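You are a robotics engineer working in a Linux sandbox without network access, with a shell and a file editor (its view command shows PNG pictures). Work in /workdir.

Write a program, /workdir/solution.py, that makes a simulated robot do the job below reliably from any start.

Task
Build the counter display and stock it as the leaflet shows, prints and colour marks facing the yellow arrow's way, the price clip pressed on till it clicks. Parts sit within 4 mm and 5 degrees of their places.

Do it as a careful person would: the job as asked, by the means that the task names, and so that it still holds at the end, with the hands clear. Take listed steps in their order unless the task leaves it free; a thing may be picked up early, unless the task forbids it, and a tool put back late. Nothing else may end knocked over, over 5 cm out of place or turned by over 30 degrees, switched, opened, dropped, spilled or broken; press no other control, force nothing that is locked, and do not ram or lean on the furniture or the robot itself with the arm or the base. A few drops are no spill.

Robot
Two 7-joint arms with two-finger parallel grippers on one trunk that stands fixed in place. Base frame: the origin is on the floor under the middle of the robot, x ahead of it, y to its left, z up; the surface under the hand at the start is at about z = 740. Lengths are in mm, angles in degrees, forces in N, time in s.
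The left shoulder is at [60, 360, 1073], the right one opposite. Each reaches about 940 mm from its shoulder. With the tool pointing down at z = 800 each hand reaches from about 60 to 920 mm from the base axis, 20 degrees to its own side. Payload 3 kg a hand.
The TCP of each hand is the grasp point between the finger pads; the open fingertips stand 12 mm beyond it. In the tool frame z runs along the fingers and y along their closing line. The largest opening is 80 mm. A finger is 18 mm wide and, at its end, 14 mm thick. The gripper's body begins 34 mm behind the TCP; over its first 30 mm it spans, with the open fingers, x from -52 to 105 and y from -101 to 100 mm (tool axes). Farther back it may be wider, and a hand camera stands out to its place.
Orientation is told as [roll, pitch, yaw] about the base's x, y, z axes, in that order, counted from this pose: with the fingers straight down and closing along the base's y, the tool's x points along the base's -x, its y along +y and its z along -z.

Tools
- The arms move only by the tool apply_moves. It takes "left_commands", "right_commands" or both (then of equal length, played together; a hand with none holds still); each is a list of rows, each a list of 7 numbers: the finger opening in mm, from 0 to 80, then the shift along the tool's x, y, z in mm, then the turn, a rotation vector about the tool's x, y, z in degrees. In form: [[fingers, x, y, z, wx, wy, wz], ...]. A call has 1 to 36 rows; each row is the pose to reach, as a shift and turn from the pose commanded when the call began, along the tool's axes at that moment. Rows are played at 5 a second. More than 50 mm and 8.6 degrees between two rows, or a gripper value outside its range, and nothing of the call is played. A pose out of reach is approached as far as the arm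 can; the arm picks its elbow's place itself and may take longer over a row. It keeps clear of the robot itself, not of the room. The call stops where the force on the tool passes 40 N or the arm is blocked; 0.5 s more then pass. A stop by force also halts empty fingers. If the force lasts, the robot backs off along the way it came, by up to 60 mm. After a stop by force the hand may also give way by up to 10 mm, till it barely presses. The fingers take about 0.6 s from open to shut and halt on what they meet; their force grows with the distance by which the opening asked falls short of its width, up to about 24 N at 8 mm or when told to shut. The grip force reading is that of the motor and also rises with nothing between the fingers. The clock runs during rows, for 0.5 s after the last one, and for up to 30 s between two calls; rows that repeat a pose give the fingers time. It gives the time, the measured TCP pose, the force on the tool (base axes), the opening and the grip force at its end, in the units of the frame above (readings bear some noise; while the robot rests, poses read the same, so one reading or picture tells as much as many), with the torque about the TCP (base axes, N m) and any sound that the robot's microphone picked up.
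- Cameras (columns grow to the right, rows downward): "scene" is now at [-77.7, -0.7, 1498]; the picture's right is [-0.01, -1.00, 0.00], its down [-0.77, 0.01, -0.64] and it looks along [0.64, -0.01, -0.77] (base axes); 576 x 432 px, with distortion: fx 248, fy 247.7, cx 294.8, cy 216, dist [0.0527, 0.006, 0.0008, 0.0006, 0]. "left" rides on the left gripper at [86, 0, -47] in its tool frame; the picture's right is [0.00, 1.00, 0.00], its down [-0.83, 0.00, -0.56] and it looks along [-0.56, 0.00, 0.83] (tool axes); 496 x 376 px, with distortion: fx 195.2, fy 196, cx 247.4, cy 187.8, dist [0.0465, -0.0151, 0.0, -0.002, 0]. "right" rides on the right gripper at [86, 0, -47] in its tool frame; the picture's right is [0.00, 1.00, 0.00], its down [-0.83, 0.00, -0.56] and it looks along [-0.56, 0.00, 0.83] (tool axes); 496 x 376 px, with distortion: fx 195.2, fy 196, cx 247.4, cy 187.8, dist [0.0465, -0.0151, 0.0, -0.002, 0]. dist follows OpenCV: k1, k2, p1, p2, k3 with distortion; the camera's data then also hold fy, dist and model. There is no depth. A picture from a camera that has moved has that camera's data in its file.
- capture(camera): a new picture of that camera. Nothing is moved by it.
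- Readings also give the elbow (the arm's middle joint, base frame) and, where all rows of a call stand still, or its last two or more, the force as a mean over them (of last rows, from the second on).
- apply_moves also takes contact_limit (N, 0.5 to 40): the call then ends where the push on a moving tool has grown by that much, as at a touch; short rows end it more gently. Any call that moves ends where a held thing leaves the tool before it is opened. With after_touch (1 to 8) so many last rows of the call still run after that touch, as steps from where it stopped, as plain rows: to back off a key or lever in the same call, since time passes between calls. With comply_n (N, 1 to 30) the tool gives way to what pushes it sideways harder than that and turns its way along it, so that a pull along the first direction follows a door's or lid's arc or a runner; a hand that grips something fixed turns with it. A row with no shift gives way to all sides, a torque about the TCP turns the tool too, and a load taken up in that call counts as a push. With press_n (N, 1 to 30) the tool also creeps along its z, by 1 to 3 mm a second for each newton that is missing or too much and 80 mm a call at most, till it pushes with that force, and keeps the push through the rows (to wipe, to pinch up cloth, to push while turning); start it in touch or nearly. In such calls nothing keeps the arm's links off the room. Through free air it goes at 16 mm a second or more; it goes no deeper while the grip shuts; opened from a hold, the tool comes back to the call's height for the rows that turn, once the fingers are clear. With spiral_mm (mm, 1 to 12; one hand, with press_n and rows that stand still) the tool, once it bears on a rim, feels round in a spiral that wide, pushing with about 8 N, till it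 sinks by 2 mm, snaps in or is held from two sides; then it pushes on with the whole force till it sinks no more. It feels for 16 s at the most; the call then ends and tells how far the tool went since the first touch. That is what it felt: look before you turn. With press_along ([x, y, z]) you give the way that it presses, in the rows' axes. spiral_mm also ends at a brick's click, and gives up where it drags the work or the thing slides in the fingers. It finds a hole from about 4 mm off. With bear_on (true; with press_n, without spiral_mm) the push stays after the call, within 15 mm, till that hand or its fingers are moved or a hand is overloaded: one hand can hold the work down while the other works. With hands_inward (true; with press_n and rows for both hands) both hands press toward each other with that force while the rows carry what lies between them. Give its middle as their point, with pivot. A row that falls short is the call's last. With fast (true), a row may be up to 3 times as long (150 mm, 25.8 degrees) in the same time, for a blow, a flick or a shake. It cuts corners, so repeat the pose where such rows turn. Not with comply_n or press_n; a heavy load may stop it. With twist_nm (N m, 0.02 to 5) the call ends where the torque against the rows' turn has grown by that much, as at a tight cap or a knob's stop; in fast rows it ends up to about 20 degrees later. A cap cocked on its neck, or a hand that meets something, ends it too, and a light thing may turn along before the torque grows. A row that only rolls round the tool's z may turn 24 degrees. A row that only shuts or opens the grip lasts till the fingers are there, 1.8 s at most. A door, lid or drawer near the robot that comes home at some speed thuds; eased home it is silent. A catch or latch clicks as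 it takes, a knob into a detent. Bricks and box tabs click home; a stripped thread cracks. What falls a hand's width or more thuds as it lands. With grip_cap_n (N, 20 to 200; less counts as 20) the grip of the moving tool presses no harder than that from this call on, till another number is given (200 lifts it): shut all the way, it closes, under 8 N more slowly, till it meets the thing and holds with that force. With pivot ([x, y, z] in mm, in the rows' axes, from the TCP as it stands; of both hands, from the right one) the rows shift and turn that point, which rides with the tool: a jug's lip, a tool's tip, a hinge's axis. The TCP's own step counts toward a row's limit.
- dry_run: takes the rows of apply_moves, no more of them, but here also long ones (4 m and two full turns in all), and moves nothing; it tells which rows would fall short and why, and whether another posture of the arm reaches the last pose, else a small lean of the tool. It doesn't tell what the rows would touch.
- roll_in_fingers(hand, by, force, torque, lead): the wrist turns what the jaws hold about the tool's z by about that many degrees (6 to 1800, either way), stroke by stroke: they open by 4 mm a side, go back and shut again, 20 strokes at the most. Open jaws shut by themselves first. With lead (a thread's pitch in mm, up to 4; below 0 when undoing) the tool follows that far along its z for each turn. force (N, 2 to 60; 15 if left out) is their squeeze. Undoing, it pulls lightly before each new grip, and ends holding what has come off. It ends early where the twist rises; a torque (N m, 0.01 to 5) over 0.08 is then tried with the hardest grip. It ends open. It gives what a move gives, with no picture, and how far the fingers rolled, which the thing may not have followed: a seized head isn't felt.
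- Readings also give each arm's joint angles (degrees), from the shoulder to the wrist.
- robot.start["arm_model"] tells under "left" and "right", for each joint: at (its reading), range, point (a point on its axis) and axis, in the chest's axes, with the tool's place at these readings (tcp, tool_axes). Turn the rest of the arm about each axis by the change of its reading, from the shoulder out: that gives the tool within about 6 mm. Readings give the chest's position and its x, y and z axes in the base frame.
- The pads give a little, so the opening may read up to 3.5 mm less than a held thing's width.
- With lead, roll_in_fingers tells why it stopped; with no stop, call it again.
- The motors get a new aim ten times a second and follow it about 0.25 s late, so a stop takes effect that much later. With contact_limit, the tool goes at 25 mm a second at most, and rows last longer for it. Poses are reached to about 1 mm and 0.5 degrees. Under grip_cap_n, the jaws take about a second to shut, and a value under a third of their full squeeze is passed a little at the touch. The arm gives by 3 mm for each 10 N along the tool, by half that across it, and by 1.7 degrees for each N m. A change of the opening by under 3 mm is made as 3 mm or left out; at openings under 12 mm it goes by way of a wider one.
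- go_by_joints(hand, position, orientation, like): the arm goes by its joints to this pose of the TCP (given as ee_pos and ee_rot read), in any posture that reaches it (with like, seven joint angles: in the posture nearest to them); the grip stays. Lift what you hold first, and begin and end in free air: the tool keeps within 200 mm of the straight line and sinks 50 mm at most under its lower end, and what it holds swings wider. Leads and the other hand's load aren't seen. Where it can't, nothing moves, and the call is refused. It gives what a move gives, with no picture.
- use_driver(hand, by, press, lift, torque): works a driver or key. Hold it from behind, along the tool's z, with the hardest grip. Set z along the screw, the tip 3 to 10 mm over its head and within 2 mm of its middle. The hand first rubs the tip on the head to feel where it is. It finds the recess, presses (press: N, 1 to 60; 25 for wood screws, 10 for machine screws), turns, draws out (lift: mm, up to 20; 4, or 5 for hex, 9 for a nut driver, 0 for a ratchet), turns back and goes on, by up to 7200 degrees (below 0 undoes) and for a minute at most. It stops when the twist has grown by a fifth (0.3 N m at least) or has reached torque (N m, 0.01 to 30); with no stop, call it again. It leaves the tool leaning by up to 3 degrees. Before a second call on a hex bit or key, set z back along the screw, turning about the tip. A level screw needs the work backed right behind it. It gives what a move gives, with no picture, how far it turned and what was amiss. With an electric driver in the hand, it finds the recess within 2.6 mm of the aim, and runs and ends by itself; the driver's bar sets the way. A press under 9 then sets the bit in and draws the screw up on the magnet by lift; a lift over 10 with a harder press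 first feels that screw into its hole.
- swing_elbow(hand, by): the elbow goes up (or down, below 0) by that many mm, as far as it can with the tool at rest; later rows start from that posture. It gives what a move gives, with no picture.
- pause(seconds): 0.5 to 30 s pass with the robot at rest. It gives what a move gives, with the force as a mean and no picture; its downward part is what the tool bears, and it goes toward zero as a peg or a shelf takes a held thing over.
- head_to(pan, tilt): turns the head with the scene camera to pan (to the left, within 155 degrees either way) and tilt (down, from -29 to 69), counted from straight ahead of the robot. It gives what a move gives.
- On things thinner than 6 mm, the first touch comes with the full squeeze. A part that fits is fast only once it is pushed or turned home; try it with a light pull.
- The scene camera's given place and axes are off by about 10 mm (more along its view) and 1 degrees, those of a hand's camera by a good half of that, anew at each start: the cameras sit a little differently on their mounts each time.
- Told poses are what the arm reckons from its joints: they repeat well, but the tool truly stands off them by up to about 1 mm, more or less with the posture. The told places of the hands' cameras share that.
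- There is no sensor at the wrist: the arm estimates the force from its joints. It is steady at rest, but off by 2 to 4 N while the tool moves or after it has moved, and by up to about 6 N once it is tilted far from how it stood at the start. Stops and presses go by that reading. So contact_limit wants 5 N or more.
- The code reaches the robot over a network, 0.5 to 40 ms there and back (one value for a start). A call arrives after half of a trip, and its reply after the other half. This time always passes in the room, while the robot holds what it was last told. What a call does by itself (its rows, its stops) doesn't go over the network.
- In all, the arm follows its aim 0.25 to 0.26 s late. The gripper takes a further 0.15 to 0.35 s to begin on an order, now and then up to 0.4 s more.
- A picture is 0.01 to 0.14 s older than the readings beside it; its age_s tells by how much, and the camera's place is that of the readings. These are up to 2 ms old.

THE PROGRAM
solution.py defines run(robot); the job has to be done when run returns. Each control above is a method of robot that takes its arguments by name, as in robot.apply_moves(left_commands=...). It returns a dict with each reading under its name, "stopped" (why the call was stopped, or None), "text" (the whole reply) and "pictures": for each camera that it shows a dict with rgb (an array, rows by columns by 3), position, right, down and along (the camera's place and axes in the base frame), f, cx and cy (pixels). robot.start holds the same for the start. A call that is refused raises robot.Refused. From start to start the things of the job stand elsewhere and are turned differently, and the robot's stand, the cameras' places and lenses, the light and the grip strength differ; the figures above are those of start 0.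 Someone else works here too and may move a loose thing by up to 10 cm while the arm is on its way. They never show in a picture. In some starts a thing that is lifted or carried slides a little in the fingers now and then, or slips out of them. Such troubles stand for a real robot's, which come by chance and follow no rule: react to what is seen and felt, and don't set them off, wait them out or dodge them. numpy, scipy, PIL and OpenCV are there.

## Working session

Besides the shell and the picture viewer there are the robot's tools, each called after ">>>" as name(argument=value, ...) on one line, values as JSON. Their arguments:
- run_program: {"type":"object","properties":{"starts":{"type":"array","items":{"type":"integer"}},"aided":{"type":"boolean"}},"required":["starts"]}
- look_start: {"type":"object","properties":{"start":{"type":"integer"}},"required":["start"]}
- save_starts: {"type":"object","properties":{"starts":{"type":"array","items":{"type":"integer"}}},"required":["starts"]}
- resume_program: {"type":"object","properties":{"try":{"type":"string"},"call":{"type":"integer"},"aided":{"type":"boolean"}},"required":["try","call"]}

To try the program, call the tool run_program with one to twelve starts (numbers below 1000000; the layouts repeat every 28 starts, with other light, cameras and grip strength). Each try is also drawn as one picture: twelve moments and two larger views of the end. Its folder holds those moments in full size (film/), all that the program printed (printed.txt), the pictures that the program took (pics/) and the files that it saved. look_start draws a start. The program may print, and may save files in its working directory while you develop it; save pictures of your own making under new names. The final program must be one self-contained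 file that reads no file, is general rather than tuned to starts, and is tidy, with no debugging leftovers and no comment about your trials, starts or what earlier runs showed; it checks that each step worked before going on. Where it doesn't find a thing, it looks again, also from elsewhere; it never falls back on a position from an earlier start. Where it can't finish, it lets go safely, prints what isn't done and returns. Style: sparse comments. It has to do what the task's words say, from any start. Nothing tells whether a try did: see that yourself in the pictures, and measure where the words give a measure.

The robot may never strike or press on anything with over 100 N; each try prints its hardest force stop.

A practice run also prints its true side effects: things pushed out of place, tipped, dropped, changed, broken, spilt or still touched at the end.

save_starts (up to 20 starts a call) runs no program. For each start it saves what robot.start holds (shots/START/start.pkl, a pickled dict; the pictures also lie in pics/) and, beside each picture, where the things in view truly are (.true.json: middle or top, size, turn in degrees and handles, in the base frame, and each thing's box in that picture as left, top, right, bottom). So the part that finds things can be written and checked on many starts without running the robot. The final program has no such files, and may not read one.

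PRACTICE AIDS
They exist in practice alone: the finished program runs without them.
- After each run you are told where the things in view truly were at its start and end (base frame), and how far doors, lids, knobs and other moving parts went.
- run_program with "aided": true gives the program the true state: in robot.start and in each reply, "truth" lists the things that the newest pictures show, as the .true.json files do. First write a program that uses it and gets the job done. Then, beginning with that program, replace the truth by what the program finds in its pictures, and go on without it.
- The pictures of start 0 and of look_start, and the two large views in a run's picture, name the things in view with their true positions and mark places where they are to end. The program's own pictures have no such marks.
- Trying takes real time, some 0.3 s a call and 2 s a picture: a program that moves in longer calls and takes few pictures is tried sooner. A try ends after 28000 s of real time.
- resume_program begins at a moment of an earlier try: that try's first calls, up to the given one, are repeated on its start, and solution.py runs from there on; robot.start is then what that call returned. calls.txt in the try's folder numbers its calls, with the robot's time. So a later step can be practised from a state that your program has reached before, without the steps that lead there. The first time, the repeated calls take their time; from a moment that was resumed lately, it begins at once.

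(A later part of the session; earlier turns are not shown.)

```bash
cd /workdir && cat src/c_vision.py src/d_search.py
```

```text
# ---------------------------------------------------------------- pictures

def light(facing):
    return 0.56 + 0.44 * np.clip(facing[..., 2], -0.3, 1)


def shade(material, facing):
    return PALETTE[material] * light(facing)[..., None]


def camera_pose(picture):
    left, _, right = np.linalg.svd(np.array([picture['right'], picture['down'], picture['along']], float).T)
    pose = np.eye(4)
    pose[:3, :3], pose[:3, 3] = left @ right, picture['position']
    return pose


class View:
    """A picture with its camera's pose and the hands that stood in front of it."""

    def __init__(self, picture, camera, mount, hands):
        self.told = camera_pose(picture)
        self.pose = self.told @ mount
        self.camera, self.hands = camera, hands
        self.focal = np.array([picture['f'], picture.get('fy', picture['f'])])
        self.centre = np.array([picture['cx'], picture['cy']])
        self.lens = np.array(picture.get('dist', np.zeros(5)), float)
        self.image = np.asarray(picture['rgb'], np.float32)
        self.size = np.array(self.image.shape[1::-1])
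        self.image = self.image * self.gain()

    def gain(self):
        """Brings the table top to its usual colour."""
        pixels = np.mgrid[4:self.size[0]:6, 4:self.size[1]:6].reshape(2, -1).T
        rays = self.rays(pixels)
        depth, owner, _, _ = cast(self.pose[:3, 3], rays, self.hands)
        x, y, _ = (self.pose[:3, 3] + rays * depth[:, None]).T
        seen = cv2.blur(self.image, (3, 3))[pixels[:, 1], pixels[:, 0]] + 1
        table = PALETTE[MATERIAL['table']]
        tint = np.log(seen / table)
        level = tint.mean(1)
        tint -= level[:, None]
        weight = (owner < 0) & (x > 200) & (x < 1000) & (abs(y) < 750) & (level > -0.9) & (level < 0.45)
        if weight.sum() < 30:
            return np.ones(3, np.float32)
        tint, level = tint[weight], level[weight]
        tries = tint[::max(1, len(tint) // 150)]
        votes = np.exp(-((tint[:, None] - tries) ** 2).sum(2) / 0.002).sum(0) * np.exp(-(tries ** 2).sum(1) / 0.06)
        close = ((tint - tries[votes.argmax()]) ** 2).sum(1) < 0.003
        return np.exp(-np.median(tint[close], 0) - np.percentile(level[close], 60)).astype(np.float32)

    def distort(self, xy):
        k1, k2, p1, p2, k3 = self.lens
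        x, y = xy[..., 0], xy[..., 1]
        r = np.minimum(x * x + y * y, 3.5)
        return np.stack([x * k + 2 * p1 * x * y + p2 * (r + 2 * x * x),
                         y * k + 2 * p2 * x * y + p1 * (r + 2 * y * y)], -1)

    def project(self, points, pose=None):
        local = apply(inv(self.pose if pose is None else pose), points)
        xy = np.where(local[..., 2:] > 8, local[..., :2] / np.maximum(local[..., 2:], 8), 9.0)
        return self.distort(np.clip(xy, -9, 9)) * self.focal + self.centre

    def rays(self, pixels):
        seen = (pixels - self.centre) / self.focal
        xy = seen.copy()
        for _ in range(5):
            xy += seen - self.distort(xy)
        rays = np.c_[xy, np.ones(len(xy))] @ self.pose[:3, :3].T
        return rays / np.linalg.norm(rays, axis=1)[:, None]

    def inside(self, pixels, border=2):
        return ((pixels >= border) & (pixels <= self.size - 1 - border)).all(-1)

    def sample(self, pixels, image=None):
        pixels = np.ascontiguousarray(pixels, np.float32)
        return cv2.remap(self.image if image is None else image, pixels, None, cv2.INTER_CUBIC,
                         borderMode=cv2.BORDER_REPLICATE)


class Edges:
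    """Points on the edges that some things should show in a view, and the steps in colour found near them."""

    PITCH = 0.5

    def __init__(self, view, things, others, radius, spacing=3.5):
        self.view = view
        eye = view.pose[:3, 3]
        found = [self.points_of(thing, eye, spacing) for thing in things]
        owner = np.concatenate([np.full(len(f[0]), i) for i, f in enumerate(found)])
        local, along, edge, share = (np.concatenate([f[i] for f in found]) for i in range(4))
        points = np.vstack([apply(t.pose, f[0]) for t, f in zip(things, found)])
        pixels = view.project(points)
        tangent = view.project(points + 0.5 * along) - pixels
        normal = tangent[:, ::-1] * [1, -1] / (np.linalg.norm(tangent, axis=1)[:, None] + 1e-9)
        keep = np.flatnonzero(view.inside(pixels, 5))
        probes = pixels[keep] + np.array([0, -0.9, 0.9, -3, 3])[:, None, None] * normal[keep]
        depth, body, material, facing = (a.reshape(5, len(keep), *a.shape[1:]) for a in cast(
            eye, view.rays(probes.reshape(-1, 2)), [*things, *others, *view.hands]))
        before, after = self.colours(probes, body, material, facing)
        step = np.linalg.norm(after - before, axis=1)
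        good = ((depth[0] > np.linalg.norm(points[keep] - eye, axis=1) - 0.8) & (step > 22)
                & (material != MATERIAL['hand']).all(0))
        keep, before, after, step = keep[good], before[good], after[good], step[good]
        order = np.unique(np.c_[np.round(pixels[keep] / 0.8), owner[keep]], axis=0, return_index=True)[1]
        keep, before, after, step = keep[order], before[order], after[order], step[order]
        self.owner, self.local, self.pixels, self.normal = owner[keep], local[keep], pixels[keep], normal[keep]
        self.edge, self.share = edge[keep], share[keep]
        self.find_steps(before, after, step, radius)

    def colours(self, probes, body, material, facing):
        """The colours to expect on both sides of each point: a face is as bright as it looks near its edges."""
        usual = light(facing[1:3])
        if not probes.size:
            return PALETTE[material[1:3]]
        key = ((body * 32 + material) * 125 + (np.rint(2 * facing) + 2) @ [25, 5, 1]).ravel()
        face = np.unique(key, return_inverse=True)[1].reshape(body.shape)
        seen, own = self.view.sample(probes[3:]), PALETTE[material[3:]]
        level = np.clip(seen.sum(-1) / own.sum(-1), 0.3, 1.25)
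        weight = likeness(seen, own * level[..., None], 0.2) * (face[3:] == face[1:3])
        total, count = (np.bincount(face[3:].ravel(), w.ravel(), face.max() + 1)[face[1:3]] for w in (weight * level, weight))
        return PALETTE[material[1:3]] * ((total + 2 * usual) / (count + 2))[..., None]

    def points_of(self, thing, eye, spacing):
        shape = thing.shape
        start, span = shape.ends[:, 0], shape.ends[:, 1] - shape.ends[:, 0]
        to_eye = apply(inv(thing.pose), eye) - start
        front = (shape.faces @ to_eye[..., None])[..., 0] > 0
        ends = np.clip(self.view.project(apply(thing.pose, shape.ends)), -300, 800)
        length = np.linalg.norm(ends[:, 1] - ends[:, 0], axis=1)
        counts = np.where(np.where(shape.smooth, front[:, 0] != front[:, 1], front.any(1)),
                          np.floor(length / spacing + np.arange(len(length)) * 0.618 % 1), 0).astype(int)
        edge = np.repeat(np.arange(len(counts)), counts)
        share = (np.arange(len(edge)) - np.repeat(np.cumsum(counts) - counts, counts) + 0.5) / counts[edge]
        along = span[edge] / np.linalg.norm(span[edge], axis=1)[:, None]
        return start[edge] + share[:, None] * span[edge], along @ thing.pose[:3, :3].T, edge, share

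    def find_steps(self, before, after, step, radius):
        half = int(np.ceil(radius / self.PITCH)) + 6
        offsets = np.arange(-half, half + 1) * self.PITCH
        self.offsets = offsets[5:-5]
        if not len(step):
            self.strength = self.place = np.zeros((0, len(self.offsets)))
            return
        line = self.pixels[:, None] + offsets[:, None] * self.normal[:, None]
        aside = self.normal[:, None, ::-1] * [1, -1]
        profile = sum(self.view.sample(line + k * aside) for k in (-1, 0, 1)) / 3
        way = (after - before) / step[:, None]
        slope = cv2.filter2D((profile @ way[..., None])[..., 0].astype(np.float32), -1,
                             np.array([[-0.25, -0.5, 0, 0.5, 0.25]], np.float32))
        left, peak, right = slope[:, 4:-6], slope[:, 5:-5], slope[:, 6:-4]
        alike = likeness(profile[:, 2:-8], before[:, None]) * likeness(profile[:, 8:-2], after[:, None])
        strength = np.clip((peak - 2.5) / (0.2 * step[:, None] + 2), 0, 1) * (0.25 + 0.75 * np.sqrt(alike))
        self.strength = np.where((peak > left) & (peak >= right) & self.view.inside(line[:, 5:-5]), strength, 0)
        self.place = self.offsets + self.PITCH * np.clip(
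            (right - left) / (2 * np.maximum(2 * peak - left - right, 1e-3)), -0.5, 0.5)


def likeness(seen, expected, tolerance=0.3):
    """How well colours agree, mostly by their tint."""
    ratio = np.log((np.maximum(seen, 0) + 15) / (expected + 15))
    level = ratio.mean(-1)
    return np.exp(-((ratio - level[..., None]) ** 2).sum(-1) / tolerance ** 2 - (level / 0.9) ** 2)


class Free:
    """A small motion that a fit may give to things or views: about one frame, or each about its own."""

    def __init__(self, members, sigma, about=None):
        self.members, self.about = list(members), about
        self.axes = np.flatnonzero(sigma)
        self.sigma = np.array(sigma, float)[self.axes]
        self.value = np.zeros(6)
        self.spread = np.array(sigma, float)

    def move(self, pose, value):
        if self.about is None:
            return pose @ twist(value)
        return self.about @ twist(value) @ inv(self.about) @ pose


def on_table(things, shift, turn, about=None):
    return Free(things, [shift, shift, 0, 0, 0, turn], frame(*(things[0].middle if about is None else about)))


def fit(views, things, frees, others=(), radii=(8, 3), tries=400):
    """Moves the frees' members till the things' edges lie on the pictures'. Gives each thing's support."""
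    others = [t for t in others if t not in things]
    first = {m: m.pose for m in [*views, *things, *(m for f in frees for m in f.members)]}
    slots = np.cumsum([0] + [len(f.axes) for f in frees])
    sigma = np.concatenate([f.sigma for f in frees] + [[]])

    def pose_of(member, state):
        pose = first[member]
        for free, start in zip(frees, slots):
            if member in free.members:
                value = np.zeros(6)
                value[free.axes] = (state * sigma)[start:start + len(free.axes)]
                pose = free.move(pose, value)
        return pose

    def slopes(edges, state):
        out = np.zeros((len(edges.owner), len(state)))
        for number in np.unique(edges.owner):
            rows, thing = np.flatnonzero(edges.owner == number), things[number]
            for free, start in zip(frees, slots):
                if thing in free.members or edges.view in free.members:
                    for k in range(start, start + len(free.axes)):
                        nudged = state.copy()
                        nudged[k] += 0.02 / sigma[k]
                        pixels = edges.view.project(apply(pose_of(thing, nudged), edges.local[rows]),
                                                    pose_of(edges.view, nudged))
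                        out[rows, k] = ((pixels - edges.pixels[rows]) * edges.normal[rows]).sum(1) * sigma[k] / 0.02
        return out

    state = np.zeros(len(sigma))
    for stage, radius in enumerate(radii):
        sets = [Edges(view, things, others, radius, 5 if radius > 6 else 3.5) for view in views]
        strength, place = np.vstack([e.strength for e in sets]), np.vstack([e.place for e in sets])
        jacobian = np.vstack([slopes(e, state) for e in sets])
        starts = [np.zeros(len(state))]
        if stage == 0 and tries and len(state) and len(strength):
            starts += promising(jacobian, strength, tries)
        step, match, information = max((settle(jacobian, strength, place, state, s, radius) for s in starts),
                                       key=lambda r: r[1].sum() - 2 * ((state + r[0]) ** 2).sum())
        state = state + step
        for member in first:
            member.pose = pose_of(member, state)
    spread = np.sqrt(np.diag(np.linalg.inv(information))) * sigma
    for free, start in zip(frees, slots):
        free.value[free.axes] = (state * sigma)[start:start + len(free.axes)]
        free.spread[free.axes] = spread[start:start + len(free.axes)]
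    owner = np.concatenate([e.owner for e in sets])
    return {t: (match[owner == i].sum() / ((owner == i).sum() + 3), int((owner == i).sum()))
            for i, t in enumerate(things)}


def promising(jacobian, strength, tries):
    """The few random steps that bring most edges near a step in colour."""
    some = slice(None, None, 1 + len(strength) // 500)
    wide = cv2.blur(cv2.dilate(strength[some].astype(np.float32), np.ones((1, 5))), (3, 1))
    wide = np.pad(wide, ((0, 0), (1, 1)))
    random = np.random.default_rng(0)
    steps = random.normal(size=(tries, jacobian.shape[1]))
    for scale in (0.3, 0.12, 0):
        index = np.clip(np.rint(steps @ jacobian[some].T / Edges.PITCH) + wide.shape[1] // 2, 0, wide.shape[1] - 1)
        best = steps[np.argsort(-wide[np.arange(len(wide)), index.astype(int)].sum(1))[:8]]
        steps = np.vstack([best, np.repeat(best, tries // 16, 0)
                           + scale * random.normal(size=(tries // 16 * 8, best.shape[1]))])
    return list(best[[0, 4]])


def settle(jacobian, strength, place, state, step, radius):
    order = np.argsort(-strength, axis=1)[:, :5]
    strength, place = np.take_along_axis(strength, order, 1), np.take_along_axis(place, order, 1)
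    information = np.eye(len(state))
    for width in np.r_[np.geomspace(1.5 if step.any() else radius / 2, 0.6, 7), 0.6, 0.6, 0.6]:
        weight = strength * np.exp(-0.5 * ((place - (jacobian @ step)[:, None]) / width) ** 2)
        total = weight.sum(1)
        goal = (weight * place).sum(1) / (total + 1e-9)
        weighted = jacobian * (total / (total + 0.25) / (width ** 2 + 0.6))[:, None]
        information = weighted.T @ jacobian + np.eye(len(state))
        step = np.linalg.solve(information, weighted.T @ goal - state)
    near = np.exp(-0.5 * ((place - (jacobian @ step)[:, None]) / 0.8) ** 2)
    return step, (strength * near).max(1, initial=0), information


# ---------------------------------------------------------------- finding things

def lying(shape, *turns):
    """The poses in which a shape lies on a level top, for some (pitch, roll)."""
    poses = [frame(0, 0, 0, 0, pitch, roll) for pitch, roll in turns]
    return [raised(pose, -apply(pose, shape.corners)[:, 2].min()) for pose in poses]


def spread_out(points, count):
    """The numbers of about so many points that stand for all of them."""
    middles = kmeans2(points, min(int(count) + 2, len(points)), minit='++', seed=0)[0]
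    return np.linalg.norm(points - middles[:, None], axis=2).argmin(1)


@functools.cache
def surface(shape):
    """Points that stand for a shape's outside: place, normal times area, and material."""
    body = Thing('', shape, frame(0, 0, 9000))
    random = np.random.default_rng(0)
    out = []
    for axis, sign in itertools.product(range(3), (-1, 1)):
        normal = sign * np.eye(3)[axis]
        aims = random.uniform(shape.low, shape.high, (1500, 3)) + 9000 * UP
        eye = body.middle + 8000 * normal
        rays = (aims - eye) / np.linalg.norm(aims - eye, axis=1)[:, None]
        depth, owner, material, _ = cast(eye, rays, [body])
        area = np.delete(shape.high - shape.low, axis).prod() / len(rays)
        for kind in np.unique(material[owner == 0]):
            hits = np.flatnonzero((owner == 0) & (material == kind))
            some = spread_out(aims[hits] * (1 - abs(normal)), np.sqrt(len(hits) * area) * 14 / min(shape.radius, 130))
            some = hits[some]
            out += [np.r_[eye + depth[i] * rays[i] - 9000 * UP, normal * area * len(hits) / len(some), kind]
                    for i in some]
    out = np.array(out)
    return out[:, :3], out[:, 3:6], out[:, 6].astype(int)


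def agreement(seen, expected):
    """As likeness, for logarithms of colours, and less forgiving of what is too bright."""
    ratio = seen - expected
    level = ratio.mean(-1)
    tint = (ratio * ratio).sum(-1) - 3 * level * level
    return np.exp(-tint / 0.045 - (level / np.where(level > 0, 0.55, 0.8)) ** 2)


def logarithm(colours):
    return np.log(np.maximum(colours, 0) + 15).astype(np.float32)


class Evidence:
    """A view, and how far the things known so far account for its pixels."""

    def __init__(self, view, known, stride=2):
        self.view, self.stride, self.eye = view, stride, view.pose[:3, 3]
        self.pixels = np.mgrid[0:view.size[0]:stride, 0:view.size[1]:stride].reshape(2, -1).T
        self.rows = len(range(0, view.size[1], stride))
        self.rays = view.rays(self.pixels)
        self.logs = logarithm(cv2.GaussianBlur(view.image, (0, 0), 0.7))
        self.seen = self.logs[self.pixels[:, 1], self.pixels[:, 0]]
        self.depth, _, material, facing = cast(self.eye, self.rays, [*known, *view.hands])
        self.known = agreement(self.seen, logarithm(shade(material, facing)))
        hands = (material == MATERIAL['hand']).reshape(-1, self.rows).astype(np.uint8)
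        self.depth[cv2.dilate(hands, np.ones((5, 5))).ravel() > 0] = 0

    def gain(self, thing, keep=False):
        """How many more pixels are accounted for with this thing, and how many it covers."""
        index = np.flatnonzero(passes(self.eye, self.rays, thing.bounds))
        depth, owner, material, facing = cast(self.eye, self.rays[index], [thing])
        front = (owner == 0) & (depth < self.depth[index] + 0.5)
        index = index[front]
        fits = agreement(self.seen[index], logarithm(shade(material[front], facing[front])))
        gained = float((fits - self.known[index]).sum())
        if keep:
            self.depth[index], self.known[index] = depth[front], fits
        return np.array([gained, len(index)]) * self.stride ** 2

    def cells(self, pixels):
        pixels = np.clip(np.rint(pixels), 0, self.view.size - 1).astype(int) // self.stride
        return pixels[..., 0] * self.rows + pixels[..., 1]

    def guess(self, shape, poses):
        """A quick gain for many poses of a shape."""
        points, areas, materials = surface(shape)
        turn = poses[:, :3, :3].transpose(0, 2, 1)
        points, areas = points @ turn + poses[:, None, :3, 3], areas @ turn
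        to_eye = self.eye - points
        distance = np.linalg.norm(to_eye, axis=2)
        size = (areas * to_eye).sum(2) / distance ** 3 * self.view.focal.prod()
        pose, point = np.nonzero(size > 0)
        pixels = np.rint(self.view.project(points[pose, point])).astype(int)
        inside = self.view.inside(pixels, 0)
        pose, point, pixels = pose[inside], point[inside], pixels[inside]
        cell = self.cells(pixels)
        areas = areas[pose, point]
        expected = logarithm(shade(materials[point], areas / np.linalg.norm(areas, axis=1)[:, None]))
        gain = agreement(self.logs[pixels[:, 1], pixels[:, 0]], expected) - self.known[cell] - 0.1
        return np.bincount(pose, gain * size[pose, point] * (distance[pose, point] < self.depth[cell] + 6), len(poses))


def candidates(evidence, shape, keys, rests, floor, near, reach, count=4, seeds=1500):
    """The likeliest poses of a shape within reach of a point, grown from stray pixels of its key materials."""
    random = np.random.default_rng(1)
    points, _, materials = surface(shape)
    rests = np.array(rests)

    def poses_of(states):
        x, y, yaw, rest = states.T
        poses = rests[rest.astype(int)]
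        spin = np.tile(np.eye(4), (len(states), 1, 1))
        spin[:, :3, :3] = Rotation.from_euler('z', yaw[:, None], degrees=True).as_matrix()
        spin[:, :3, 3] = np.c_[x, y, floor(states[:, :2])]
        spin[:, :2, 3] -= (spin[:, :2, :3] @ (poses[:, :3] @ np.r_[shape.middle, 1])[..., None])[..., 0]
        return spin @ poses

    def scores(states):
        poses = poses_of(states)
        return sum(e.guess(shape, poses) for e in evidence) - 1e6 * (np.hypot(*(states[:, :2] - near[:2]).T) > reach)

    found = []
    for e, key in itertools.product(evidence, keys):
        colour = logarithm(PALETTE[MATERIAL[key]] * 0.75)
        weight = np.maximum(agreement(e.seen, colour) - e.known - 0.15, 0) * (e.depth > 0) * (e.rays[:, 2] < -0.2)
        if not weight.any():
            continue
        rays = e.rays[random.choice(len(weight), 8 * seeds, p=weight / weight.sum(dtype=float))]
        states = np.c_[np.tile(near[:2], (len(rays), 1)), random.uniform(-180, 180, len(rays)),
                       random.integers(len(rests), size=len(rays))]
        poses = poses_of(states)
        spots = random.choice(points[materials == MATERIAL[key]], len(rays))
        spots = (poses[:, :3, :3] @ spots[..., None])[..., 0] + poses[:, :3, 3]
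        states[:, :2] += (e.eye + rays * ((spots[:, 2] - e.eye[2]) / rays[:, 2])[:, None] - spots)[:, :2]
        found.append(states[np.hypot(*(states[:, :2] - near[:2]).T) < reach][:seeds // len(evidence)])
    states = np.vstack(found + [np.zeros((0, 4))])
    if not len(states):
        return []
    size = min(shape.radius, 90)
    for keep, spread in ((40, 1.0), (30, 0.7), (20, 0.45), (14, 0.3), (12, 0.2), (10, 0.12)):
        states = distinct(states, scores(states), size * 0.3, 25, keep)
        trials = np.repeat(states[:, None], 24, 1)
        trials[:, 1:, :3] += random.normal(size=(len(states), 23, 3)) * spread * [size * 0.2, size * 0.2, 16]
        trials[:, 1:4, :3] = states[:, None, :3] + np.outer([90, 180, 270], [0, 0, 1])
        trials[:, 4:7, 3] = random.integers(len(rests), size=(len(states), 3))
        states = trials.reshape(-1, 4)
    return list(poses_of(distinct(states, scores(states), size * 0.3, 25, count)))


def distinct(states, scores, shift, turn, count):
    states = states[np.argsort(-scores)]
    out = []
    while len(states) and len(out) < count:
        out.append(states[0])
        step = states - states[0]
        states = states[(np.hypot(*step[:, :2].T) > shift) | (abs(wrap(step[:, 2])) > turn) | (step[:, 3] != 0)]
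    return np.array(out)
```

```bash
cd /workdir && cat src/e_arm.py src/f_cell.py
```

```text
# ---------------------------------------------------------------- the arms

CAMERA = np.array([86.0, 0.0, -47.0])
CAMERA_DIP = 56.0


class Arm:
    """One arm: its kinematics, its latest readings and what it holds."""

    def __init__(self, name, start):
        self.name, self.side = name, 1 if name == 'left' else -1
        model = start['arm_model'][name]
        chest, rest = np.eye(4), np.eye(4)
        chest[:3, :3], chest[:3, 3] = np.array(start['chest axes']).T, start['chest position']
        rest[:3, :3], rest[:3, 3] = np.array(model['tool_axes']).T, model['tcp']
        self.rest, self.zero = chest @ rest, np.array(model['at'])
        self.points, self.axes = apply(chest, model['point']), np.array(model['axis']) @ chest[:3, :3].T
        self.axes /= np.linalg.norm(self.axes, axis=1)[:, None]
        self.cross = np.cross(np.eye(3), self.axes[:, None])
        self.low, self.high = np.array(model['range']).T
        self.shoulder = self.points[0]
        self.mount = np.eye(4)
        self.held = self.grip = self.width = None
        self.asked = start[f'{name}_grip_width']
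        self.read(start)
        self.aim, self.moves = self.pose, 0
        self.camera = inv(self.pose) @ camera_pose(start['pictures'][name])

    def read(self, reply):
        self.settle(tool(*reply[f'{self.name}_ee_pos'], *reply[f'{self.name}_ee_rot'][::-1]))
        self.joints = np.array(reply[f'{self.name}_joint angles'], float)
        self.opening = reply[f'{self.name}_grip_width']
        self.force = np.array(reply[f'{self.name}_wrist_force'], float)

    def settle(self, pose):
        self.pose = pose
        if self.held:
            self.held.pose = pose @ self.grip

    def release(self):
        thing, self.held = self.held, None
        thing.shape = thing.usual
        return thing

    def hand(self, pose=None, opening=None):
        opening = self.opening if opening is None else opening
        return Thing(self.name, hand_shape(round(opening)), self.pose if pose is None else pose)

    def links(self, joints):
        """The tool's pose and each joint's point and axis."""
        angle = np.radians(joints - self.zero)[:, None, None]
        turns = np.tile(np.eye(4), (7, 1, 1))
        turns[:, :3, :3] += np.sin(angle) * self.cross + (1 - np.cos(angle)) * self.cross @ self.cross
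        turns[:, :3, 3] = self.points - (turns[:, :3, :3] @ self.points[..., None])[..., 0]
        for i in range(1, 7):
            turns[i] = turns[i - 1] @ turns[i]
        spin = turns[:, :3, :3]
        return (turns[6] @ self.rest, (spin @ self.points[..., None])[..., 0] + turns[:, :3, 3],
                (spin @ self.axes[..., None])[..., 0])

    def forearm(self, joints):
        _, points, _ = self.links(joints)
        span = points[4] - points[3]
        length = np.linalg.norm(span)
        return Thing('forearm', forearm_shape(round(length)),
                     frame(*points[3], heading(span), -np.degrees(np.arcsin(span[2] / length))))

    def angles(self, pose):
        """Yaw, pitch and roll of a hand pose, with the yaw wound as the last joint can take it."""
        roll, pitch, yaw = Rotation.from_matrix((pose @ DOWN)[:3, :3]).as_euler('xyz', degrees=True)
        middle = heading(apply(pose, [0, 0, -150]) - self.shoulder) - 45 * self.side
        return np.array([middle + wrap(yaw - middle), pitch, roll])

    def posture(self, pose):
        """Joint angles that reach the pose with the elbow up, or None, and how strained they are."""
        ahead = heading(apply(pose, [0, 0, -150]) - self.shoulder)
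        joints = np.array([-self.side * ahead, 15, 0, 110, 0, 60, self.side * (self.angles(pose)[0] - ahead)], float)
        for _ in range(40):
            now, points, axes = self.links(joints)
            error = np.r_[(pose[:3, 3] - now[:3, 3]) / 300,
                          cv2.Rodrigues(pose[:3, :3] @ now[:3, :3].T)[0].ravel()]
            near = np.exp((self.low - joints) / 9), np.exp((joints - self.high) / 9)
            if np.abs(error).max() < 0.002:
                return joints, float((near[0] + near[1]).sum() * 4 + (joints[2] / 70) ** 2 + (joints[4] / 110) ** 2)
            jacobian = np.r_[np.cross(axes, now[:3, 3] - points).T / 300, axes.T]
            ease = 1 / (1 + 12 * (near[0] + near[1]))
            inverse = (jacobian * ease).T @ np.linalg.inv((jacobian * ease) @ jacobian.T + 1e-3 * np.eye(6))
            wish = 0.25 * (near[0] - near[1]) - 0.2 * np.radians(joints) * [0, 0, 1, 0, 0, 0, 0]
            step = np.degrees(inverse @ (error - jacobian @ wish) + wish)
            joints = np.clip(joints + step * min(1, 25 / np.abs(step).max()), self.low + 3, self.high - 3)
        return None, np.inf

    def steps(self, poses, length, turn):
        """The way through some poses, cut into steps no longer than these."""
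        out = []
        for start, end in zip(poses, poses[1:]):
            first, last = self.angles(start), self.angles(end)
            count = int(np.ceil(max(np.linalg.norm(end[:3, 3] - start[:3, 3]) / length,
                                    np.abs(last - first).sum() / turn, 1e-3)))
            out += [tool(*(start[:3, 3] + s * (end[:3, 3] - start[:3, 3])), *(first + s * (last - first)))
                    for s in np.arange(1, count + 1) / count]
        return out


def watching(target, distance, azimuth, dip):
    """The hand pose whose camera looks at the target."""
    pose = tool(0, 0, 0, azimuth, dip - CAMERA_DIP)
    return shifted(pose, target - distance * frame(0, 0, 0, azimuth, dip)[:3, 0] - apply(pose, CAMERA))


# ---------------------------------------------------------------- moving about

WORKTOP = Thing('table', Shape([box(100, 1500, -1200, 1200, -80, 0, 'table')]), frame(0, 0, TABLE))


class Trouble(Exception):
    """A step can't go on as planned."""


class Moved(Exception):
    """A thing is not where it was thought to be."""

    def __init__(self, thing, how):
        super().__init__(f'the {thing.name} {how}')
        self.thing = thing


class Cell:
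    """The robot, the things known to be around it, and ways of moving among them."""

    def __init__(self, robot):
        self.robot = robot
        self.left, self.right = self.arms = [Arm(name, robot.start) for name in ('left', 'right')]
        self.things = []
        self.sounds = []

    def other(self, arm):
        return self.right if arm is self.left else self.left

    def note(self, reply):
        self.sounds += [line for line in reply['text'].split('\n') if line.startswith('heard')]
        for arm in self.arms:
            arm.read(reply)
        return reply['stopped']

    def rows(self, arm, poses):
        rows, last = [], np.zeros(3)
        for pose in poses:
            row = untwist(inv(arm.aim) @ pose)
            around = row[3:] * (1 - 360 / max(np.linalg.norm(row[3:]), 1e-6))
            last = min(row[3:], around, key=lambda turn: np.linalg.norm(turn - last))
            rows.append([float(v) for v in (arm.asked, *row[:3], *last)])
        return {f'{arm.name}_commands': rows}

    def move(self, arm, *poses, step=45.0, rest=1, bearing=False, **options):
        """Goes straight from pose to pose. Gives why it stopped, if it did."""
        way = []
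        for start, end in zip([arm.aim, *poses], poses):
            way += arm.steps([start, end], step, 8.0) + [end] * rest
        while way:
            count = sum(1 for _ in itertools.takewhile(lambda pose: apart(arm.aim, pose)[1] < 150, way[:36]))
            part, way = way[:count], way[count:]
            stopped = self.note(self.robot.apply_moves(**self.rows(arm, part), **options))
            shift, turn = apart(part[-1], arm.pose)
            if not stopped and not bearing and (shift > 4 or turn > 2.5):
                stopped = 'fell short'
            # The pose commanded is not told, so it is tracked, and in free air drawn toward the pose measured.
            if stopped:
                arm.aim, arm.moves = arm.pose, 0
            else:
                arm.moves += not bearing
                arm.aim = part[-1] if bearing else between(part[-1], arm.pose, max(0.2, 1 / arm.moves))
            if stopped and arm.held:
                self.note(self.robot.pause(seconds=0.5))
            self.check_grip()
            if stopped:
                return stopped
        return None

    def check_grip(self):
        for arm in self.arms:
            if arm.held and arm.opening < max(0.45 * arm.width, arm.width - 7):
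                raise Moved(arm.release(), 'has left the fingers')

    def fingers(self, arm, opening):
        arm.asked = opening
        self.note(self.robot.apply_moves(**self.rows(arm, [arm.aim] * 2)))

    def in_reach(self, arm, poses):
        way = arm.steps([arm.aim, *poses], 2000, 70)
        return 'fall short' not in self.robot.dry_run(**self.rows(arm, way[:36]))['text']

    def obstacles(self, *without):
        return blocks_of([WORKTOP] + [t for t in self.things if t not in without])

    def body(self, arm):
        return [arm.hand(), arm.forearm(arm.joints)] + [arm.held] * bool(arm.held)

    def clearance(self, arm, poses, obstacles, opening=None, load=None, enough=-np.inf):
        """The least gap of a hand and its load, a (thing, grip), on the way through some poses."""
        least, skip = np.inf, 0
        for pose in [poses[0], *arm.steps(poses, 5.0, 2.0)]:
            skip -= 1
            if skip < 0:
                moving = [arm.hand(pose, opening)] + ([load[0].at(pose @ load[1])] if load else [])
                gap = gap_between(blocks_of(moving), obstacles)
                least, skip = min(least, gap), int((gap - 12) / 8)
                if least < enough:
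                    break
        return least

    def routes(self, arm, start, goal, obstacles, opening=None, load=None):
        """Free ways between two poses: straight, or up, across and down."""
        def gap(*poses, enough=-np.inf):
            return self.clearance(arm, poses, obstacles, opening, load, enough)

        first, last = gap(start) - 0.6, gap(goal) - 0.6
        need = min(14, first, last)
        if (need > 7 or apart(start, goal)[0] < 25) and gap(start, goal, enough=need) >= need:
            yield [goal]
        for height in np.arange(max(start[2, 3], goal[2, 3]) + 5, 1290, 30):
            up, over = at_height(start, height), at_height(goal, height)
            if gap(up, over, enough=14) < 14:
                continue
            if gap(start, up, enough=min(3, first)) < min(3, first) or gap(goal, over, enough=min(3, last)) < min(3, last):
                return
            if all(arm.posture(pose)[0] is not None for pose in arm.steps([up, up, over], 90, 45)):
                yield [up, over, goal]
            middle = arm.steps([up, over], np.linalg.norm((up - over)[:3, 3]) / 1.9 + 1, 400)[0]
            out = (middle[:3, 3] - arm.shoulder) * [1, 1, 0]
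            middle = shifted(middle, out * (480 / np.linalg.norm(out) - 1))
            if gap(up, middle, over, enough=14) >= 14:
                yield [up, middle, over, goal]

    def travel(self, arm, goal, **options):
        """Takes a hand, with what it holds, to a pose by a free way."""
        other = self.other(arm)
        self.make_room(arm, [goal])
        for remedy in (None, self.park, self.raise_elbow):
            if remedy:
                remedy(other if remedy == self.park else arm)
            things = [WORKTOP, *(t for t in self.things if t not in (arm.held, other.held)), *self.body(other)]
            load = arm.held and (arm.held, arm.grip)
            for way in itertools.islice(self.routes(arm, arm.aim, goal, blocks_of(things), load=load), 4):
                if self.in_reach(arm, way):
                    stopped = self.move(arm, *way, **options)
                    if not stopped:
                        return
                    if stopped != 'fell short':
                        raise Trouble(f'the {arm.name} hand was stopped on its way: {stopped}')
                    break
        raise Trouble(f'there is no free way for the {arm.name} hand')

    def raise_elbow(self, arm):
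        try:
            self.note(self.robot.swing_elbow(hand=arm.name, by=200))
        except self.robot.Refused:
            pass

    def make_room(self, arm, poses):
        """Parks the other arm if it is near these poses."""
        other = self.other(arm)
        mine = [arm.hand(pose, 80) for pose in poses] + [arm.held.at(pose @ arm.grip) for pose in poses if arm.held]
        mine += [arm.forearm(joints) for joints, _ in map(arm.posture, poses) if joints is not None]
        if gap_between(blocks_of(mine), blocks_of(self.body(other))) < 18:
            self.park(other)

    def park(self, arm):
        """Takes an empty hand out of the way and straightens its arm's posture."""
        goal = tool(470, 440 * arm.side, 1130)
        if arm.held or apart(arm.aim, goal)[0] < 10:
            return
        things = blocks_of([WORKTOP, *self.things, *self.body(self.other(arm))])
        for way in itertools.islice(self.routes(arm, arm.aim, goal, things), 4):
            if self.in_reach(arm, way) and not self.move(arm, *way):
                break
        if arm.pose[2, 3] > 1100 and arm.pose[1, 3] * arm.side > 330 and self.twisted(arm):
            try:
                self.note(self.robot.go_by_joints(hand=arm.name, position=goal[:3, 3].tolist(), orientation=[0, 0, 0],
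                                                  like=arm.posture(goal)[0].tolist()))
                arm.aim, arm.moves = arm.pose, 0
            except self.robot.Refused:
                pass

    def twisted(self, arm):
        return abs(arm.joints[2]) > 35

    def picture(self, arm):
        picture = self.robot.capture(camera=arm.name)['pictures'][arm.name]
        other = self.other(arm)
        arm.settle(camera_pose(picture) @ inv(arm.camera))
        return View(picture, arm.name, arm.mount, [arm.hand(), other.hand(), other.forearm(other.joints)])

    def viewpoints(self, arm, points, distance, azimuth=None, dip=55, either=False, extra=(), keep_off=()):
        """Free hand poses that show these points, the best first. Extra things count as being there."""
        target = (points.min(0) + points.max(0)) / 2
        extra = list(extra)
        there = [t for t in self.things if t.name not in [e.name for e in extra]] + extra
        obstacles = blocks_of([WORKTOP, *there, *keep_off])
        options = []
        for turn, down, far in itertools.product(range(0, 360, 15), (20, 30, 42, 55, 68, 80), (1.0, 1.2, 1.45, 1.75, 2.1)):
            off = 0 if azimuth is None else abs(wrap(turn - azimuth))
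            off = min(off, 180 - off) if either else off
            options.append(((off / 45) ** 2 + ((down - dip) / 30) ** 2 + 2.5 * (far - 1), turn, down, far))
        found = []
        for cost, turn, down, far in sorted(options):
            if len(found) > 5 and cost > found[2][0]:
                break
            pose = watching(target, distance * far, turn, down)
            joints, strain = arm.posture(pose)
            hand = arm.hand(pose, 80)
            if strain > 2 or gap_between(blocks_of([hand, arm.forearm(joints)]), obstacles) < 22:
                continue
            eye = apply(pose, CAMERA)
            span = np.linalg.norm(points - eye, axis=1)
            rays = (points - eye) / span[:, None]
            local = rays @ frame(0, 0, 0, turn, down)[:3, :3]
            shown = (abs(local[:, 1:]) < local[:, :1] * [1.15, 0.87]).all(1) & (cast(eye, rays, [*there, hand])[0] > span - 5)
            found.append((cost + strain + 7 * (1 - shown.mean()) + apart(arm.aim, pose)[1] / 400, pose))
            found.sort(key=lambda option: option[0])
        return [pose for _, pose in found]

    def aim_at(self, arm, points, distance, **wishes):
        """Takes a hand to a good place for a picture of these points."""
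        for pose in self.viewpoints(arm, np.asarray(points), distance, **wishes)[:4]:
            try:
                if arm.asked < 80:
                    self.fingers(arm, 80)
                return self.travel(arm, pose, rest=2)
            except Trouble:
                continue
        raise Trouble(f'the {arm.name} hand finds no place to look from')

    def look(self, arm, points, distance, **wishes):
        self.aim_at(arm, points, distance, **wishes)
        return self.picture(arm)
```

```bash
cd /workdir && cat src/g_survey.py
```

```text
# ---------------------------------------------------------------- knowing where things are

RACKED = {'brace': frame(0, -35), 'header': frame(), 'near wing': frame(0, 35, 0, -90), 'far wing': frame(0, 70, 0, -90),
          'topper': frame(-80, -90, 36)}
IN_RACK = {'brace': (2, 0.5, 0, 1, 0, 0.3), 'header': (2, 0.5, 0, 1, 0, 0.3), 'near wing': (0.5, 2, 0, 0, 1, 0.3),
           'far wing': (0.5, 2, 0, 0, 1, 0.3), 'topper': (2, 0.7, 0.4, 1.5, 1.5, 1), 'clip': (3, 0.5, 0.4, 1.5, 0, 0.4)}
ON_FIN = frame(55, -90, 29.5)
HOLES = [(x, -70) for x in (-99, -33, 33, 99)] + [(x, -128) for x in (-112, -56, 0, 56, 112)]
ANYWHERE = (np.array([520.0, 0.0]), 800.0)
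ON_SIDES = [(0, 90), (0, -90), (90, 0), (-90, 0)]
Find = collections.namedtuple('Find', 'merit share support pose')


class Part(Thing):
    """A thing with its telling materials, the ways it can lie and the turns that leave its outline alike."""

    def __init__(self, name, shape, keys=(), rests=((0, 0),), twins=()):
        super().__init__(name, shape, None)
        self.keys, self.rests = keys, lying(shape, *rests)
        self.host = self.play = None
        self.sure = True
        self.usual, self.round = shape, name.endswith('serum')
        self.hollow = name.endswith(('tier', 'cream', 'lip balm'))
        middle = frame(*shape.middle)
        self.twins = [frame()] + [middle @ turn @ inv(middle) for turn in twins]

    def alike(self, pose):
        """The poses with the same outline as this one in which it can rest."""
        poses = [pose @ twin for twin in self.twins]
        return [p for p in poses if any(abs(p[2, :3] - rest[2, :3]).max() < 0.1 for rest in self.rests)] or [pose]

    def freedom(self, scale=1.0):
        """How it may have moved: within its play where something holds it, else along the top it stands on."""
        return Free([self], np.multiply(self.play, scale)) if self.host else on_table([self], 2 * scale, 1.5 * scale)


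def all_parts():
    half, flip = frame(yaw=180), frame(pitch=180)
    quarters = [frame(yaw=yaw) for yaw in (90, 180, 270)]
    flat = ON_SIDES[:2]
    parts = [Part('base', base_shape(), ['yellow'], twins=quarters), Part('rack', rack_shape()), Part('tray', tray_shape()),
             Part('leaflet', leaflet_shape()), Part('brace', brace_shape(), ['wood'], flat, [flip]),
             Part('header', header_shape(), ['card'], flat, [half, flip, half @ flip]),
             Part('near wing', wing_shape(), ['teal'], ON_SIDES[2:]), Part('far wing', wing_shape(), ['teal'], ON_SIDES[2:]),
             Part('topper', topper_shape(), ['red'], flat, [frame(pitch=pitch) for pitch in (90, 180, 270)]),
             Part('clip', clip_shape(), ['clip', 'price'], flat, [flip])]
    for kind in STEPS:
        parts.append(Part(f'{kind} tier', tier_shape(kind), ['white'], twins=[half]))
        turns = {'cream': [half], 'serum': [], 'lip balm': quarters}[kind]
        twins = turns + [flip] + [flip @ turn for turn in turns]
        rests = [(0, 0)] + ON_SIDES[:1 if kind == 'serum' else 4]
        parts += [Part(f'{colour} {kind}', goods_shape(kind, colour), [colour], rests, twins) for colour in POCKETS]
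    return {part.name: part for part in parts}


def grid_of(pose, xs, ys, zs):
    return apply(pose, list(itertools.product(xs, ys, zs)))


class Survey(Cell):
    """Finds the things and keeps track of them."""

    def __init__(self, robot):
        super().__init__(robot)
        self.part = all_parts()
        self.base, self.rack, self.tray, self.clip = (self.part[name] for name in ('base', 'rack', 'tray', 'clip'))
        self.header, self.brace = self.part['header'], self.part['brace']
        self.wings = [self.part['near wing'], self.part['far wing']]
        self.tiers = [self.part[f'{kind} tier'] for kind in ('cream', 'lip balm', 'serum')]

    def put(self, thing, pose, host=None, play=None):
        thing.pose, thing.host, thing.play = pose, host, play
        if thing not in self.things:
            self.things.append(thing)

    def forget(self, *things):
        self.things = [t for t in self.things if t not in things]

    def with_contents(self, thing):
        return [thing] + [t for t in self.things if t.host is thing]

    def freedoms(self, things, scale=1.0):
        """Each thing may move in its own way, and with what holds it."""
        hosts = {t.host or t for t in things}
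        return ([on_table(self.with_contents(host), 2 * scale, scale) for host in self.things if host in hosts]
                + [thing.freedom(scale) for thing in things if thing.host])

    def floor(self, places):
        """The height of the table, or of a plate on it, at some places."""
        heights = np.full(len(places), TABLE)
        for thing in (self.rack, self.tray, self.base):
            if thing in self.things:
                local = apply(inv(thing.pose), np.c_[places, heights])[:, :2]
                over = (abs(local - thing.shape.centres[0, :2]) < thing.shape.halves[0, :2] + 7).all(1)
                heights[over] = TABLE + 2 * thing.shape.halves[0, 2]
        return heights

    def rate(self, thing, pose, evidence, rough=True):
        """Fits a thing from a guess, and tells how well the pictures bear it out."""
        trial = thing.at(pose)
        views = [e.view for e in evidence if e.view.inside(e.view.project(trial.middle), -40)] or [evidence[0].view]
        near = [t for t in self.things if t is not thing
                and np.linalg.norm(t.middle - trial.middle) < t.shape.radius + thing.shape.radius + 120]
        if rough:
            fit(views, [trial], [on_table([trial], 6, 7)], near, (8, 3), 200)
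        support, count = fit(views, [trial], [on_table([trial], 1, 1)], near, (2.5,), 0)[trial]
        gained, area = sum(e.gain(trial) for e in evidence)
        return Find(max(gained + 14 * (support - 0.2) * count, 0) * support, gained / (area + 20), support, trial.pose)

    def turnings(self, thing, pose, evidence):
        """How well each way round fits a thing in this place, the best first."""
        return sorted((self.rate(thing, p, evidence, False) for p in thing.alike(pose)), key=lambda find: -find.merit)

    def search(self, thing, evidence, where=ANYWHERE, guesses=(), floor=None):
        """The likeliest pose of a thing."""
        floor = floor or self.floor
        poses = [*guesses, *candidates(evidence, thing.shape, thing.keys, thing.rests, floor, *where, 5)]
        finds = [self.rate(thing, pose, evidence) for pose in poses]
        for number, find in enumerate(finds[len(guesses):], len(guesses)):
            trial = thing.at(find.pose)
            sunk = floor(trial.middle[None, :2])[0] - trial.corners[:, 2].min()
            if abs(sunk) > 2:
                ray = trial.middle - evidence[0].eye
                finds[number] = max(find._replace(merit=0.8 * find.merit), self.rate(
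                    thing, shifted(find.pose, ray * sunk / min(ray[2], -30)), evidence), key=lambda find: find.merit)
        finds.sort(key=lambda find: -find.merit)
        finds = [turned for find in finds[:2] for turned in self.turnings(thing, find.pose, evidence)]
        log('  search',thing.name,sorted([(int(f.merit),round(float(f.support),2)) for f in finds])[::-1][:4])
        return max(finds, key=lambda find: find.merit, default=Find(0, 0, 0, None))

    def find(self, thing, evidence, where=ANYWHERE, guesses=()):
        found = self.search(thing, evidence, where, guesses)
        if found.support < 0.3 or found.support + found.share < 0.55:
            return False
        log('  found',thing.name,'%.0f %.2f %.2f'%found[:3],pstr(found.pose))
        self.put(thing, found.pose)
        self.turn_right(thing, evidence)
        for e in evidence:
            e.gain(thing, keep=True)
        return True

    def tell_apart(self, tiers, views):
        """Tiers differ only by their pockets: gives each of their places to the kind that fits it best."""
        places = [tier.pose for tier in tiers]
        self.forget(*tiers)
        best = {}
        for i, place in enumerate(places):
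            evidence = self.evidence(views, place[:3, 3], 2)
            best.update({(tier, i): self.turnings(tier, place, evidence)[0] for tier in tiers})
            log('  kinds',[int(best[t,i].merit) for t in tiers])
        order = max(itertools.permutations(range(len(tiers))),
                    key=lambda order: sum(best[pair].merit for pair in zip(tiers, order)))
        for pair in zip(tiers, order):
            self.put(pair[0], best[pair].pose)
            pair[0].sure = True

    def find_furniture(self, views):
        """The base, the racks and the leaflet, roughly."""
        stocked = joined((self.rack.shape, frame()), *((self.part[name].shape, pose) for name, pose in RACKED.items()))
        filled = joined((self.tray.shape, frame()), *((tier.shape, frame(0, 66 * i)) for i, tier in enumerate(self.tiers)))
        for thing, whole, contents in (
                (self.tray, Part('', filled, ['wood']), {tier: frame(0, 66 * i) for i, tier in enumerate(self.tiers)}),
                (self.base, self.base, {}),
                (self.rack, Part('', stocked, ['wood']), {self.part[name]: pose for name, pose in RACKED.items()})):
            best = max((self.search(whole, [Evidence(view, self.things)], floor=lambda xy: np.full(len(xy), TABLE))
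                        for view in views), key=lambda find: find.merit)
            if best.support < 0.2:
                raise Trouble(f'the {thing.name} is not to be seen')
            self.put(thing, best.pose)
            for part, pose in contents.items():
                self.put(part, thing.pose @ pose, *((thing, IN_RACK[part.name]) if thing is self.rack else ()))
        self.find_leaflet(views)

    def find_leaflet(self, views):
        """Its foot is a long line that faces the robot, with paper behind it and none before it or past its ends."""
        leaflet = self.part['leaflet']
        along = np.linspace(-200, 200, 13)
        paper = [(x, y, 5 + 1.684 * y) for x in along for y in (5, 40)]
        bare = [(x, -12, 0) for x in along] + [(x, y, 5 + 1.684 * y) for x in (-228, 228) for y in (5, 20, 40)]
        weights = np.r_[np.full(len(paper), 1 / len(paper)), np.full(len(bare), -1 / len(bare))]
        places = np.mgrid[500:1100:8, -700:700:16, TABLE:TABLE + 1].reshape(3, -1).T
        found = []
        for view in views:
            evidence = Evidence(view, self.things)
            pale = agreement(evidence.seen, logarithm(0.8 * PALETTE[MATERIAL['paper']])) * (evidence.known < 0.4)
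            pale = np.where(evidence.depth > 0, pale, 0.3)
            for yaw in range(-129, -50, 3):
                pixels = view.project(places[:, None] + apply(frame(yaw=yaw), paper + bare))
                scores = np.where(view.inside(pixels), pale[evidence.cells(pixels)], 0.3) @ weights
                found.append((scores.max(), view, frame(*places[scores.argmax()], yaw)))
        _, view, pose = max(found, key=lambda f: f[0])
        self.put(leaflet, pose)
        r=fit([view], [leaflet], [on_table([leaflet], 8, 2, pose[:3, 3])], self.things)
        log('leaflet %.2f %.2f'%(_,r[leaflet][0]),pstr(leaflet.pose))

    def mount_roughly(self, arm, views):
        """Finds how a hand's camera sits on its mount, from views of the base at different turns of the wrist."""
        base, start = self.base, self.base.pose
        for view in views:
            fit([view], [base], [Free([view], [7, 7, 9, 0.7, 0.7, 0.7])], self.things, (18, 7, 3), 1500)

        def misses(values):
            about = start @ frame(values[6], values[7], 0, values[8]) @ inv(start)
            errors = [untwist(inv(view.told @ twist(values[:6])) @ about @ view.pose) for view in views]
            return np.r_[(np.array(errors) * [1, 1, 1, 4, 4, 4]).ravel(), values * [0.1, 0.1, 0.1, 1.5, 1.5, 1.5, 0.1, 0.1, 0.2]]

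        values = least_squares(misses, np.zeros(9), loss='soft_l1').x
        log('mount',arm.name,values,abs(misses(values)).max().round(1))
        base.pose = start @ frame(values[6], values[7], 0, values[8])
        arm.mount = twist(values[:6])
        for view in views:
            view.pose = view.told @ arm.mount

    def mount_finely(self, views):
        """Fits both cameras' mounts and the larger things together."""
        things = [t for t in self.things if t.name != 'leaflet']
        for thing in (self.rack, self.tray):
            group = self.with_contents(thing)
            fit(views, group, [on_table(group, 7, 1.5)], self.things, (12, 4))
        mounts = [Free([v for v in views if v.camera == arm.name], [2, 2, 2, 0.5, 0.5, 0.5]) for arm in self.arms]
        wobbles = [Free([view], [0.25, 0.25, 0.25, 0.04, 0.04, 0.04]) for view in views]
        r=fit(views, things, mounts + wobbles + self.freedoms(things), self.things, (4, 3, 2.5), 0)
        for arm, free in zip(self.arms, mounts):
            arm.mount = arm.mount @ twist(free.value)
            log('mount',arm.name,untwist(arm.mount),free.value)
        log(' '.join('%s %.2f'%(t.name,r[t][0]) for t in things),pstr(self.base.pose))

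    def find_parts(self, views):
        """The tiers, the clip and the goods."""
        guesses = [tier.pose for tier in self.tiers]
        self.forget(*self.tiers)
        evidence = self.evidence(views, self.tray.middle)
        found = [tier for tier in self.tiers if self.find(tier, evidence, guesses=guesses)]
        self.mount_finely(views)
        self.tell_apart(found, views)
        on_fin = self.rack.pose @ ON_FIN
        self.find(self.clip, self.evidence(views, on_fin[:3, 3]), (self.rack.middle, 350), [on_fin])
        if self.clip in self.things and self.clip.pose[2, 2] > 0.9:
            self.put(self.clip, self.clip.pose, self.rack, IN_RACK['clip'])
        evidence = self.evidence(views, apply(self.tray.pose, [70, -100, 40]))
        goods = [self.part[f'{colour} {kind}'] for kind in ('cream', 'serum', 'lip balm') for colour in POCKETS]
        for thing in goods * 2:
            if thing not in self.things:
                holes = [thing.at(self.tray.pose @ frame(x, y)) for x, y in HOLES]
                hole = max(holes, key=lambda trial: sum(e.gain(trial)[0] for e in evidence))
                self.find(thing, evidence, guesses=[hole.pose])

    def evidence(self, views, place, count=3):
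        """What the views that best show a place have to tell."""
        def remoteness(view):
            pixel = view.project(place)
            return np.linalg.norm(view.pose[:3, 3] - place) + np.linalg.norm(pixel - view.centre)

        return [Evidence(view, self.things) for view in sorted(views, key=remoteness)[:count]]

    def turn_right(self, thing, evidence):
        """Turns a thing the way round that fits best, and notes whether that is beyond doubt."""
        gains = sorted(((sum(e.gain(thing.at(pose))[0] for e in evidence), pose) for pose in thing.alike(thing.pose)),
                       key=lambda option: -option[0])
        log('  turns',thing.name,[int(g[0]) for g in gains[:4]])
        thing.pose = gains[0][1]
        thing.sure = len(gains) < 2 or gains[0][0] - gains[1][0] > 30 + 0.01 * gains[0][0]

    def examine(self, thing):
        """Looks closely at a loose thing, from more sides till it is plain which way round it lies."""
        arm = self.free_arm(thing.middle)
        ahead = heading(thing.middle - arm.shoulder)
        along = heading(thing.pose[:, np.argmax((thing.shape.high - thing.shape.low) * (abs(thing.pose[2, :3]) < 0.7))])
        along += 180 * (abs(wrap(along - ahead)) > 90)
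        views = []
        for turn in (0, 180, 90, -90):
            views.append(self.look(arm, thing.corners, 110 + thing.shape.radius, azimuth=along + turn, dip=45))
            self.forget(thing)
            evidence = [Evidence(view, self.things) for view in views]
            if not self.find(thing, evidence, (thing.middle, 130), [thing.pose]):
                raise Moved(thing, 'is not where it was')
            if thing.sure:
                break
        thing.sure = True

    def free_arm(self, place):
        arm = self.left if place[1] > 0 else self.right
        return self.other(arm) if arm.held else arm

    def look_for(self, thing):
        """Searches around where a thing was last seen, then all over the table."""
        places = [] if thing.pose is None else [thing.middle[:2]]
        rest = [np.array(place, float) for place in itertools.product((400, 660), (0, -250, 250, -500, 500))]
        places += sorted(rest, key=lambda place: np.linalg.norm(place - (places or rest)[0]))
        contents = {t: inv(thing.pose) @ t.pose for t in self.things if t.host is thing}
        whole = thing
        if contents:
            whole = Part(thing.name, joined((thing.shape, frame()), *((t.shape, pose) for t, pose in contents.items())),
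                         ['yellow', 'teal'])
        self.forget(thing, *contents)
        for place in places:
            arm, views = self.free_arm(place), []
            area = frame(*place, TABLE)
            unknown = Thing('unknown', Shape([box(-150, 150, -150, 150, 0, 205 if contents else 95, 'white')]), area)
            for turn in (-45, 45):
                try:
                    views.append(self.look(arm, grid_of(area, (-120, 0, 120), (-120, 0, 120), [20]), 260, dip=68,
                                           azimuth=heading(place - arm.shoulder[:2]) + turn, keep_off=[unknown]))
                except Trouble:
                    continue
            if views and self.find(whole, [Evidence(view, self.things) for view in views], (place, 230)):
                self.forget(whole)
                self.put(thing, whole.pose)
                for t, pose in contents.items():
                    self.put(t, thing.pose @ pose, thing, t.play)
                try:
                    return None if contents else self.examine(thing)
                except Moved:
                    continue
        raise Trouble(f'the {thing.name} is not to be seen')

    def survey(self):
        for arm in self.arms:
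            self.move(arm, at_height(arm.aim, max(arm.aim[2, 3], 1125)))
        views = []
        for arm in self.arms:
            self.travel(arm, tool(455, 230 * arm.side, 1120, 0, 14))
            views.append(self.picture(arm))
        self.overviews = views[:]
        self.find_furniture(views)
        self.put(Part('goods', Shape([box(-150, 330, -260, 170, 0, 95, 'white')])), self.tray.pose)
        unknown = self.things[-1]
        for arm in self.arms:
            ahead = heading(self.base.middle - arm.shoulder)
            near = [self.look(arm, grid_of(self.base.pose, (-110, 0, 110), (-100, 0, 100), [38]), 230,
                              azimuth=ahead + turn * arm.side, dip=dip) for turn, dip in ((60, 62), (-30, 75), (-120, 62))]
            views += near
            if arm is self.left:
                cards = np.vstack([grid_of(self.rack.pose, (-120, 0, 120), [y], [z])
                                   for y, z in ((-170, 0), (-125, 1), (-60, 1), (-35, 56), (0, 100))])
                views += [self.look(arm, cards, 230, azimuth=heading(self.rack.pose[:, 0]) + turn, dip=dip)
                          for turn, dip in ((60, 55), (0, 75))]
            else:
                for xs, ys, azimuth, dip in (((-120, 120), (0, 132), 0, 75), ((-120, 250), (-200, 0), 0, 70),
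                                             ((0, 250), (-200, 100), 80, 60)):
                    views.append(self.look(arm, grid_of(self.tray.pose, xs, ys, [100]), 220, azimuth=azimuth, dip=dip))
            self.forget(unknown)
            self.mount_roughly(arm, near)
            self.put(unknown, unknown.pose)
        self.forget(unknown)
        for view in views:
            view.pose = view.told @ (self.left if view.camera == 'left' else self.right).mount
        self.find_parts(views)
```

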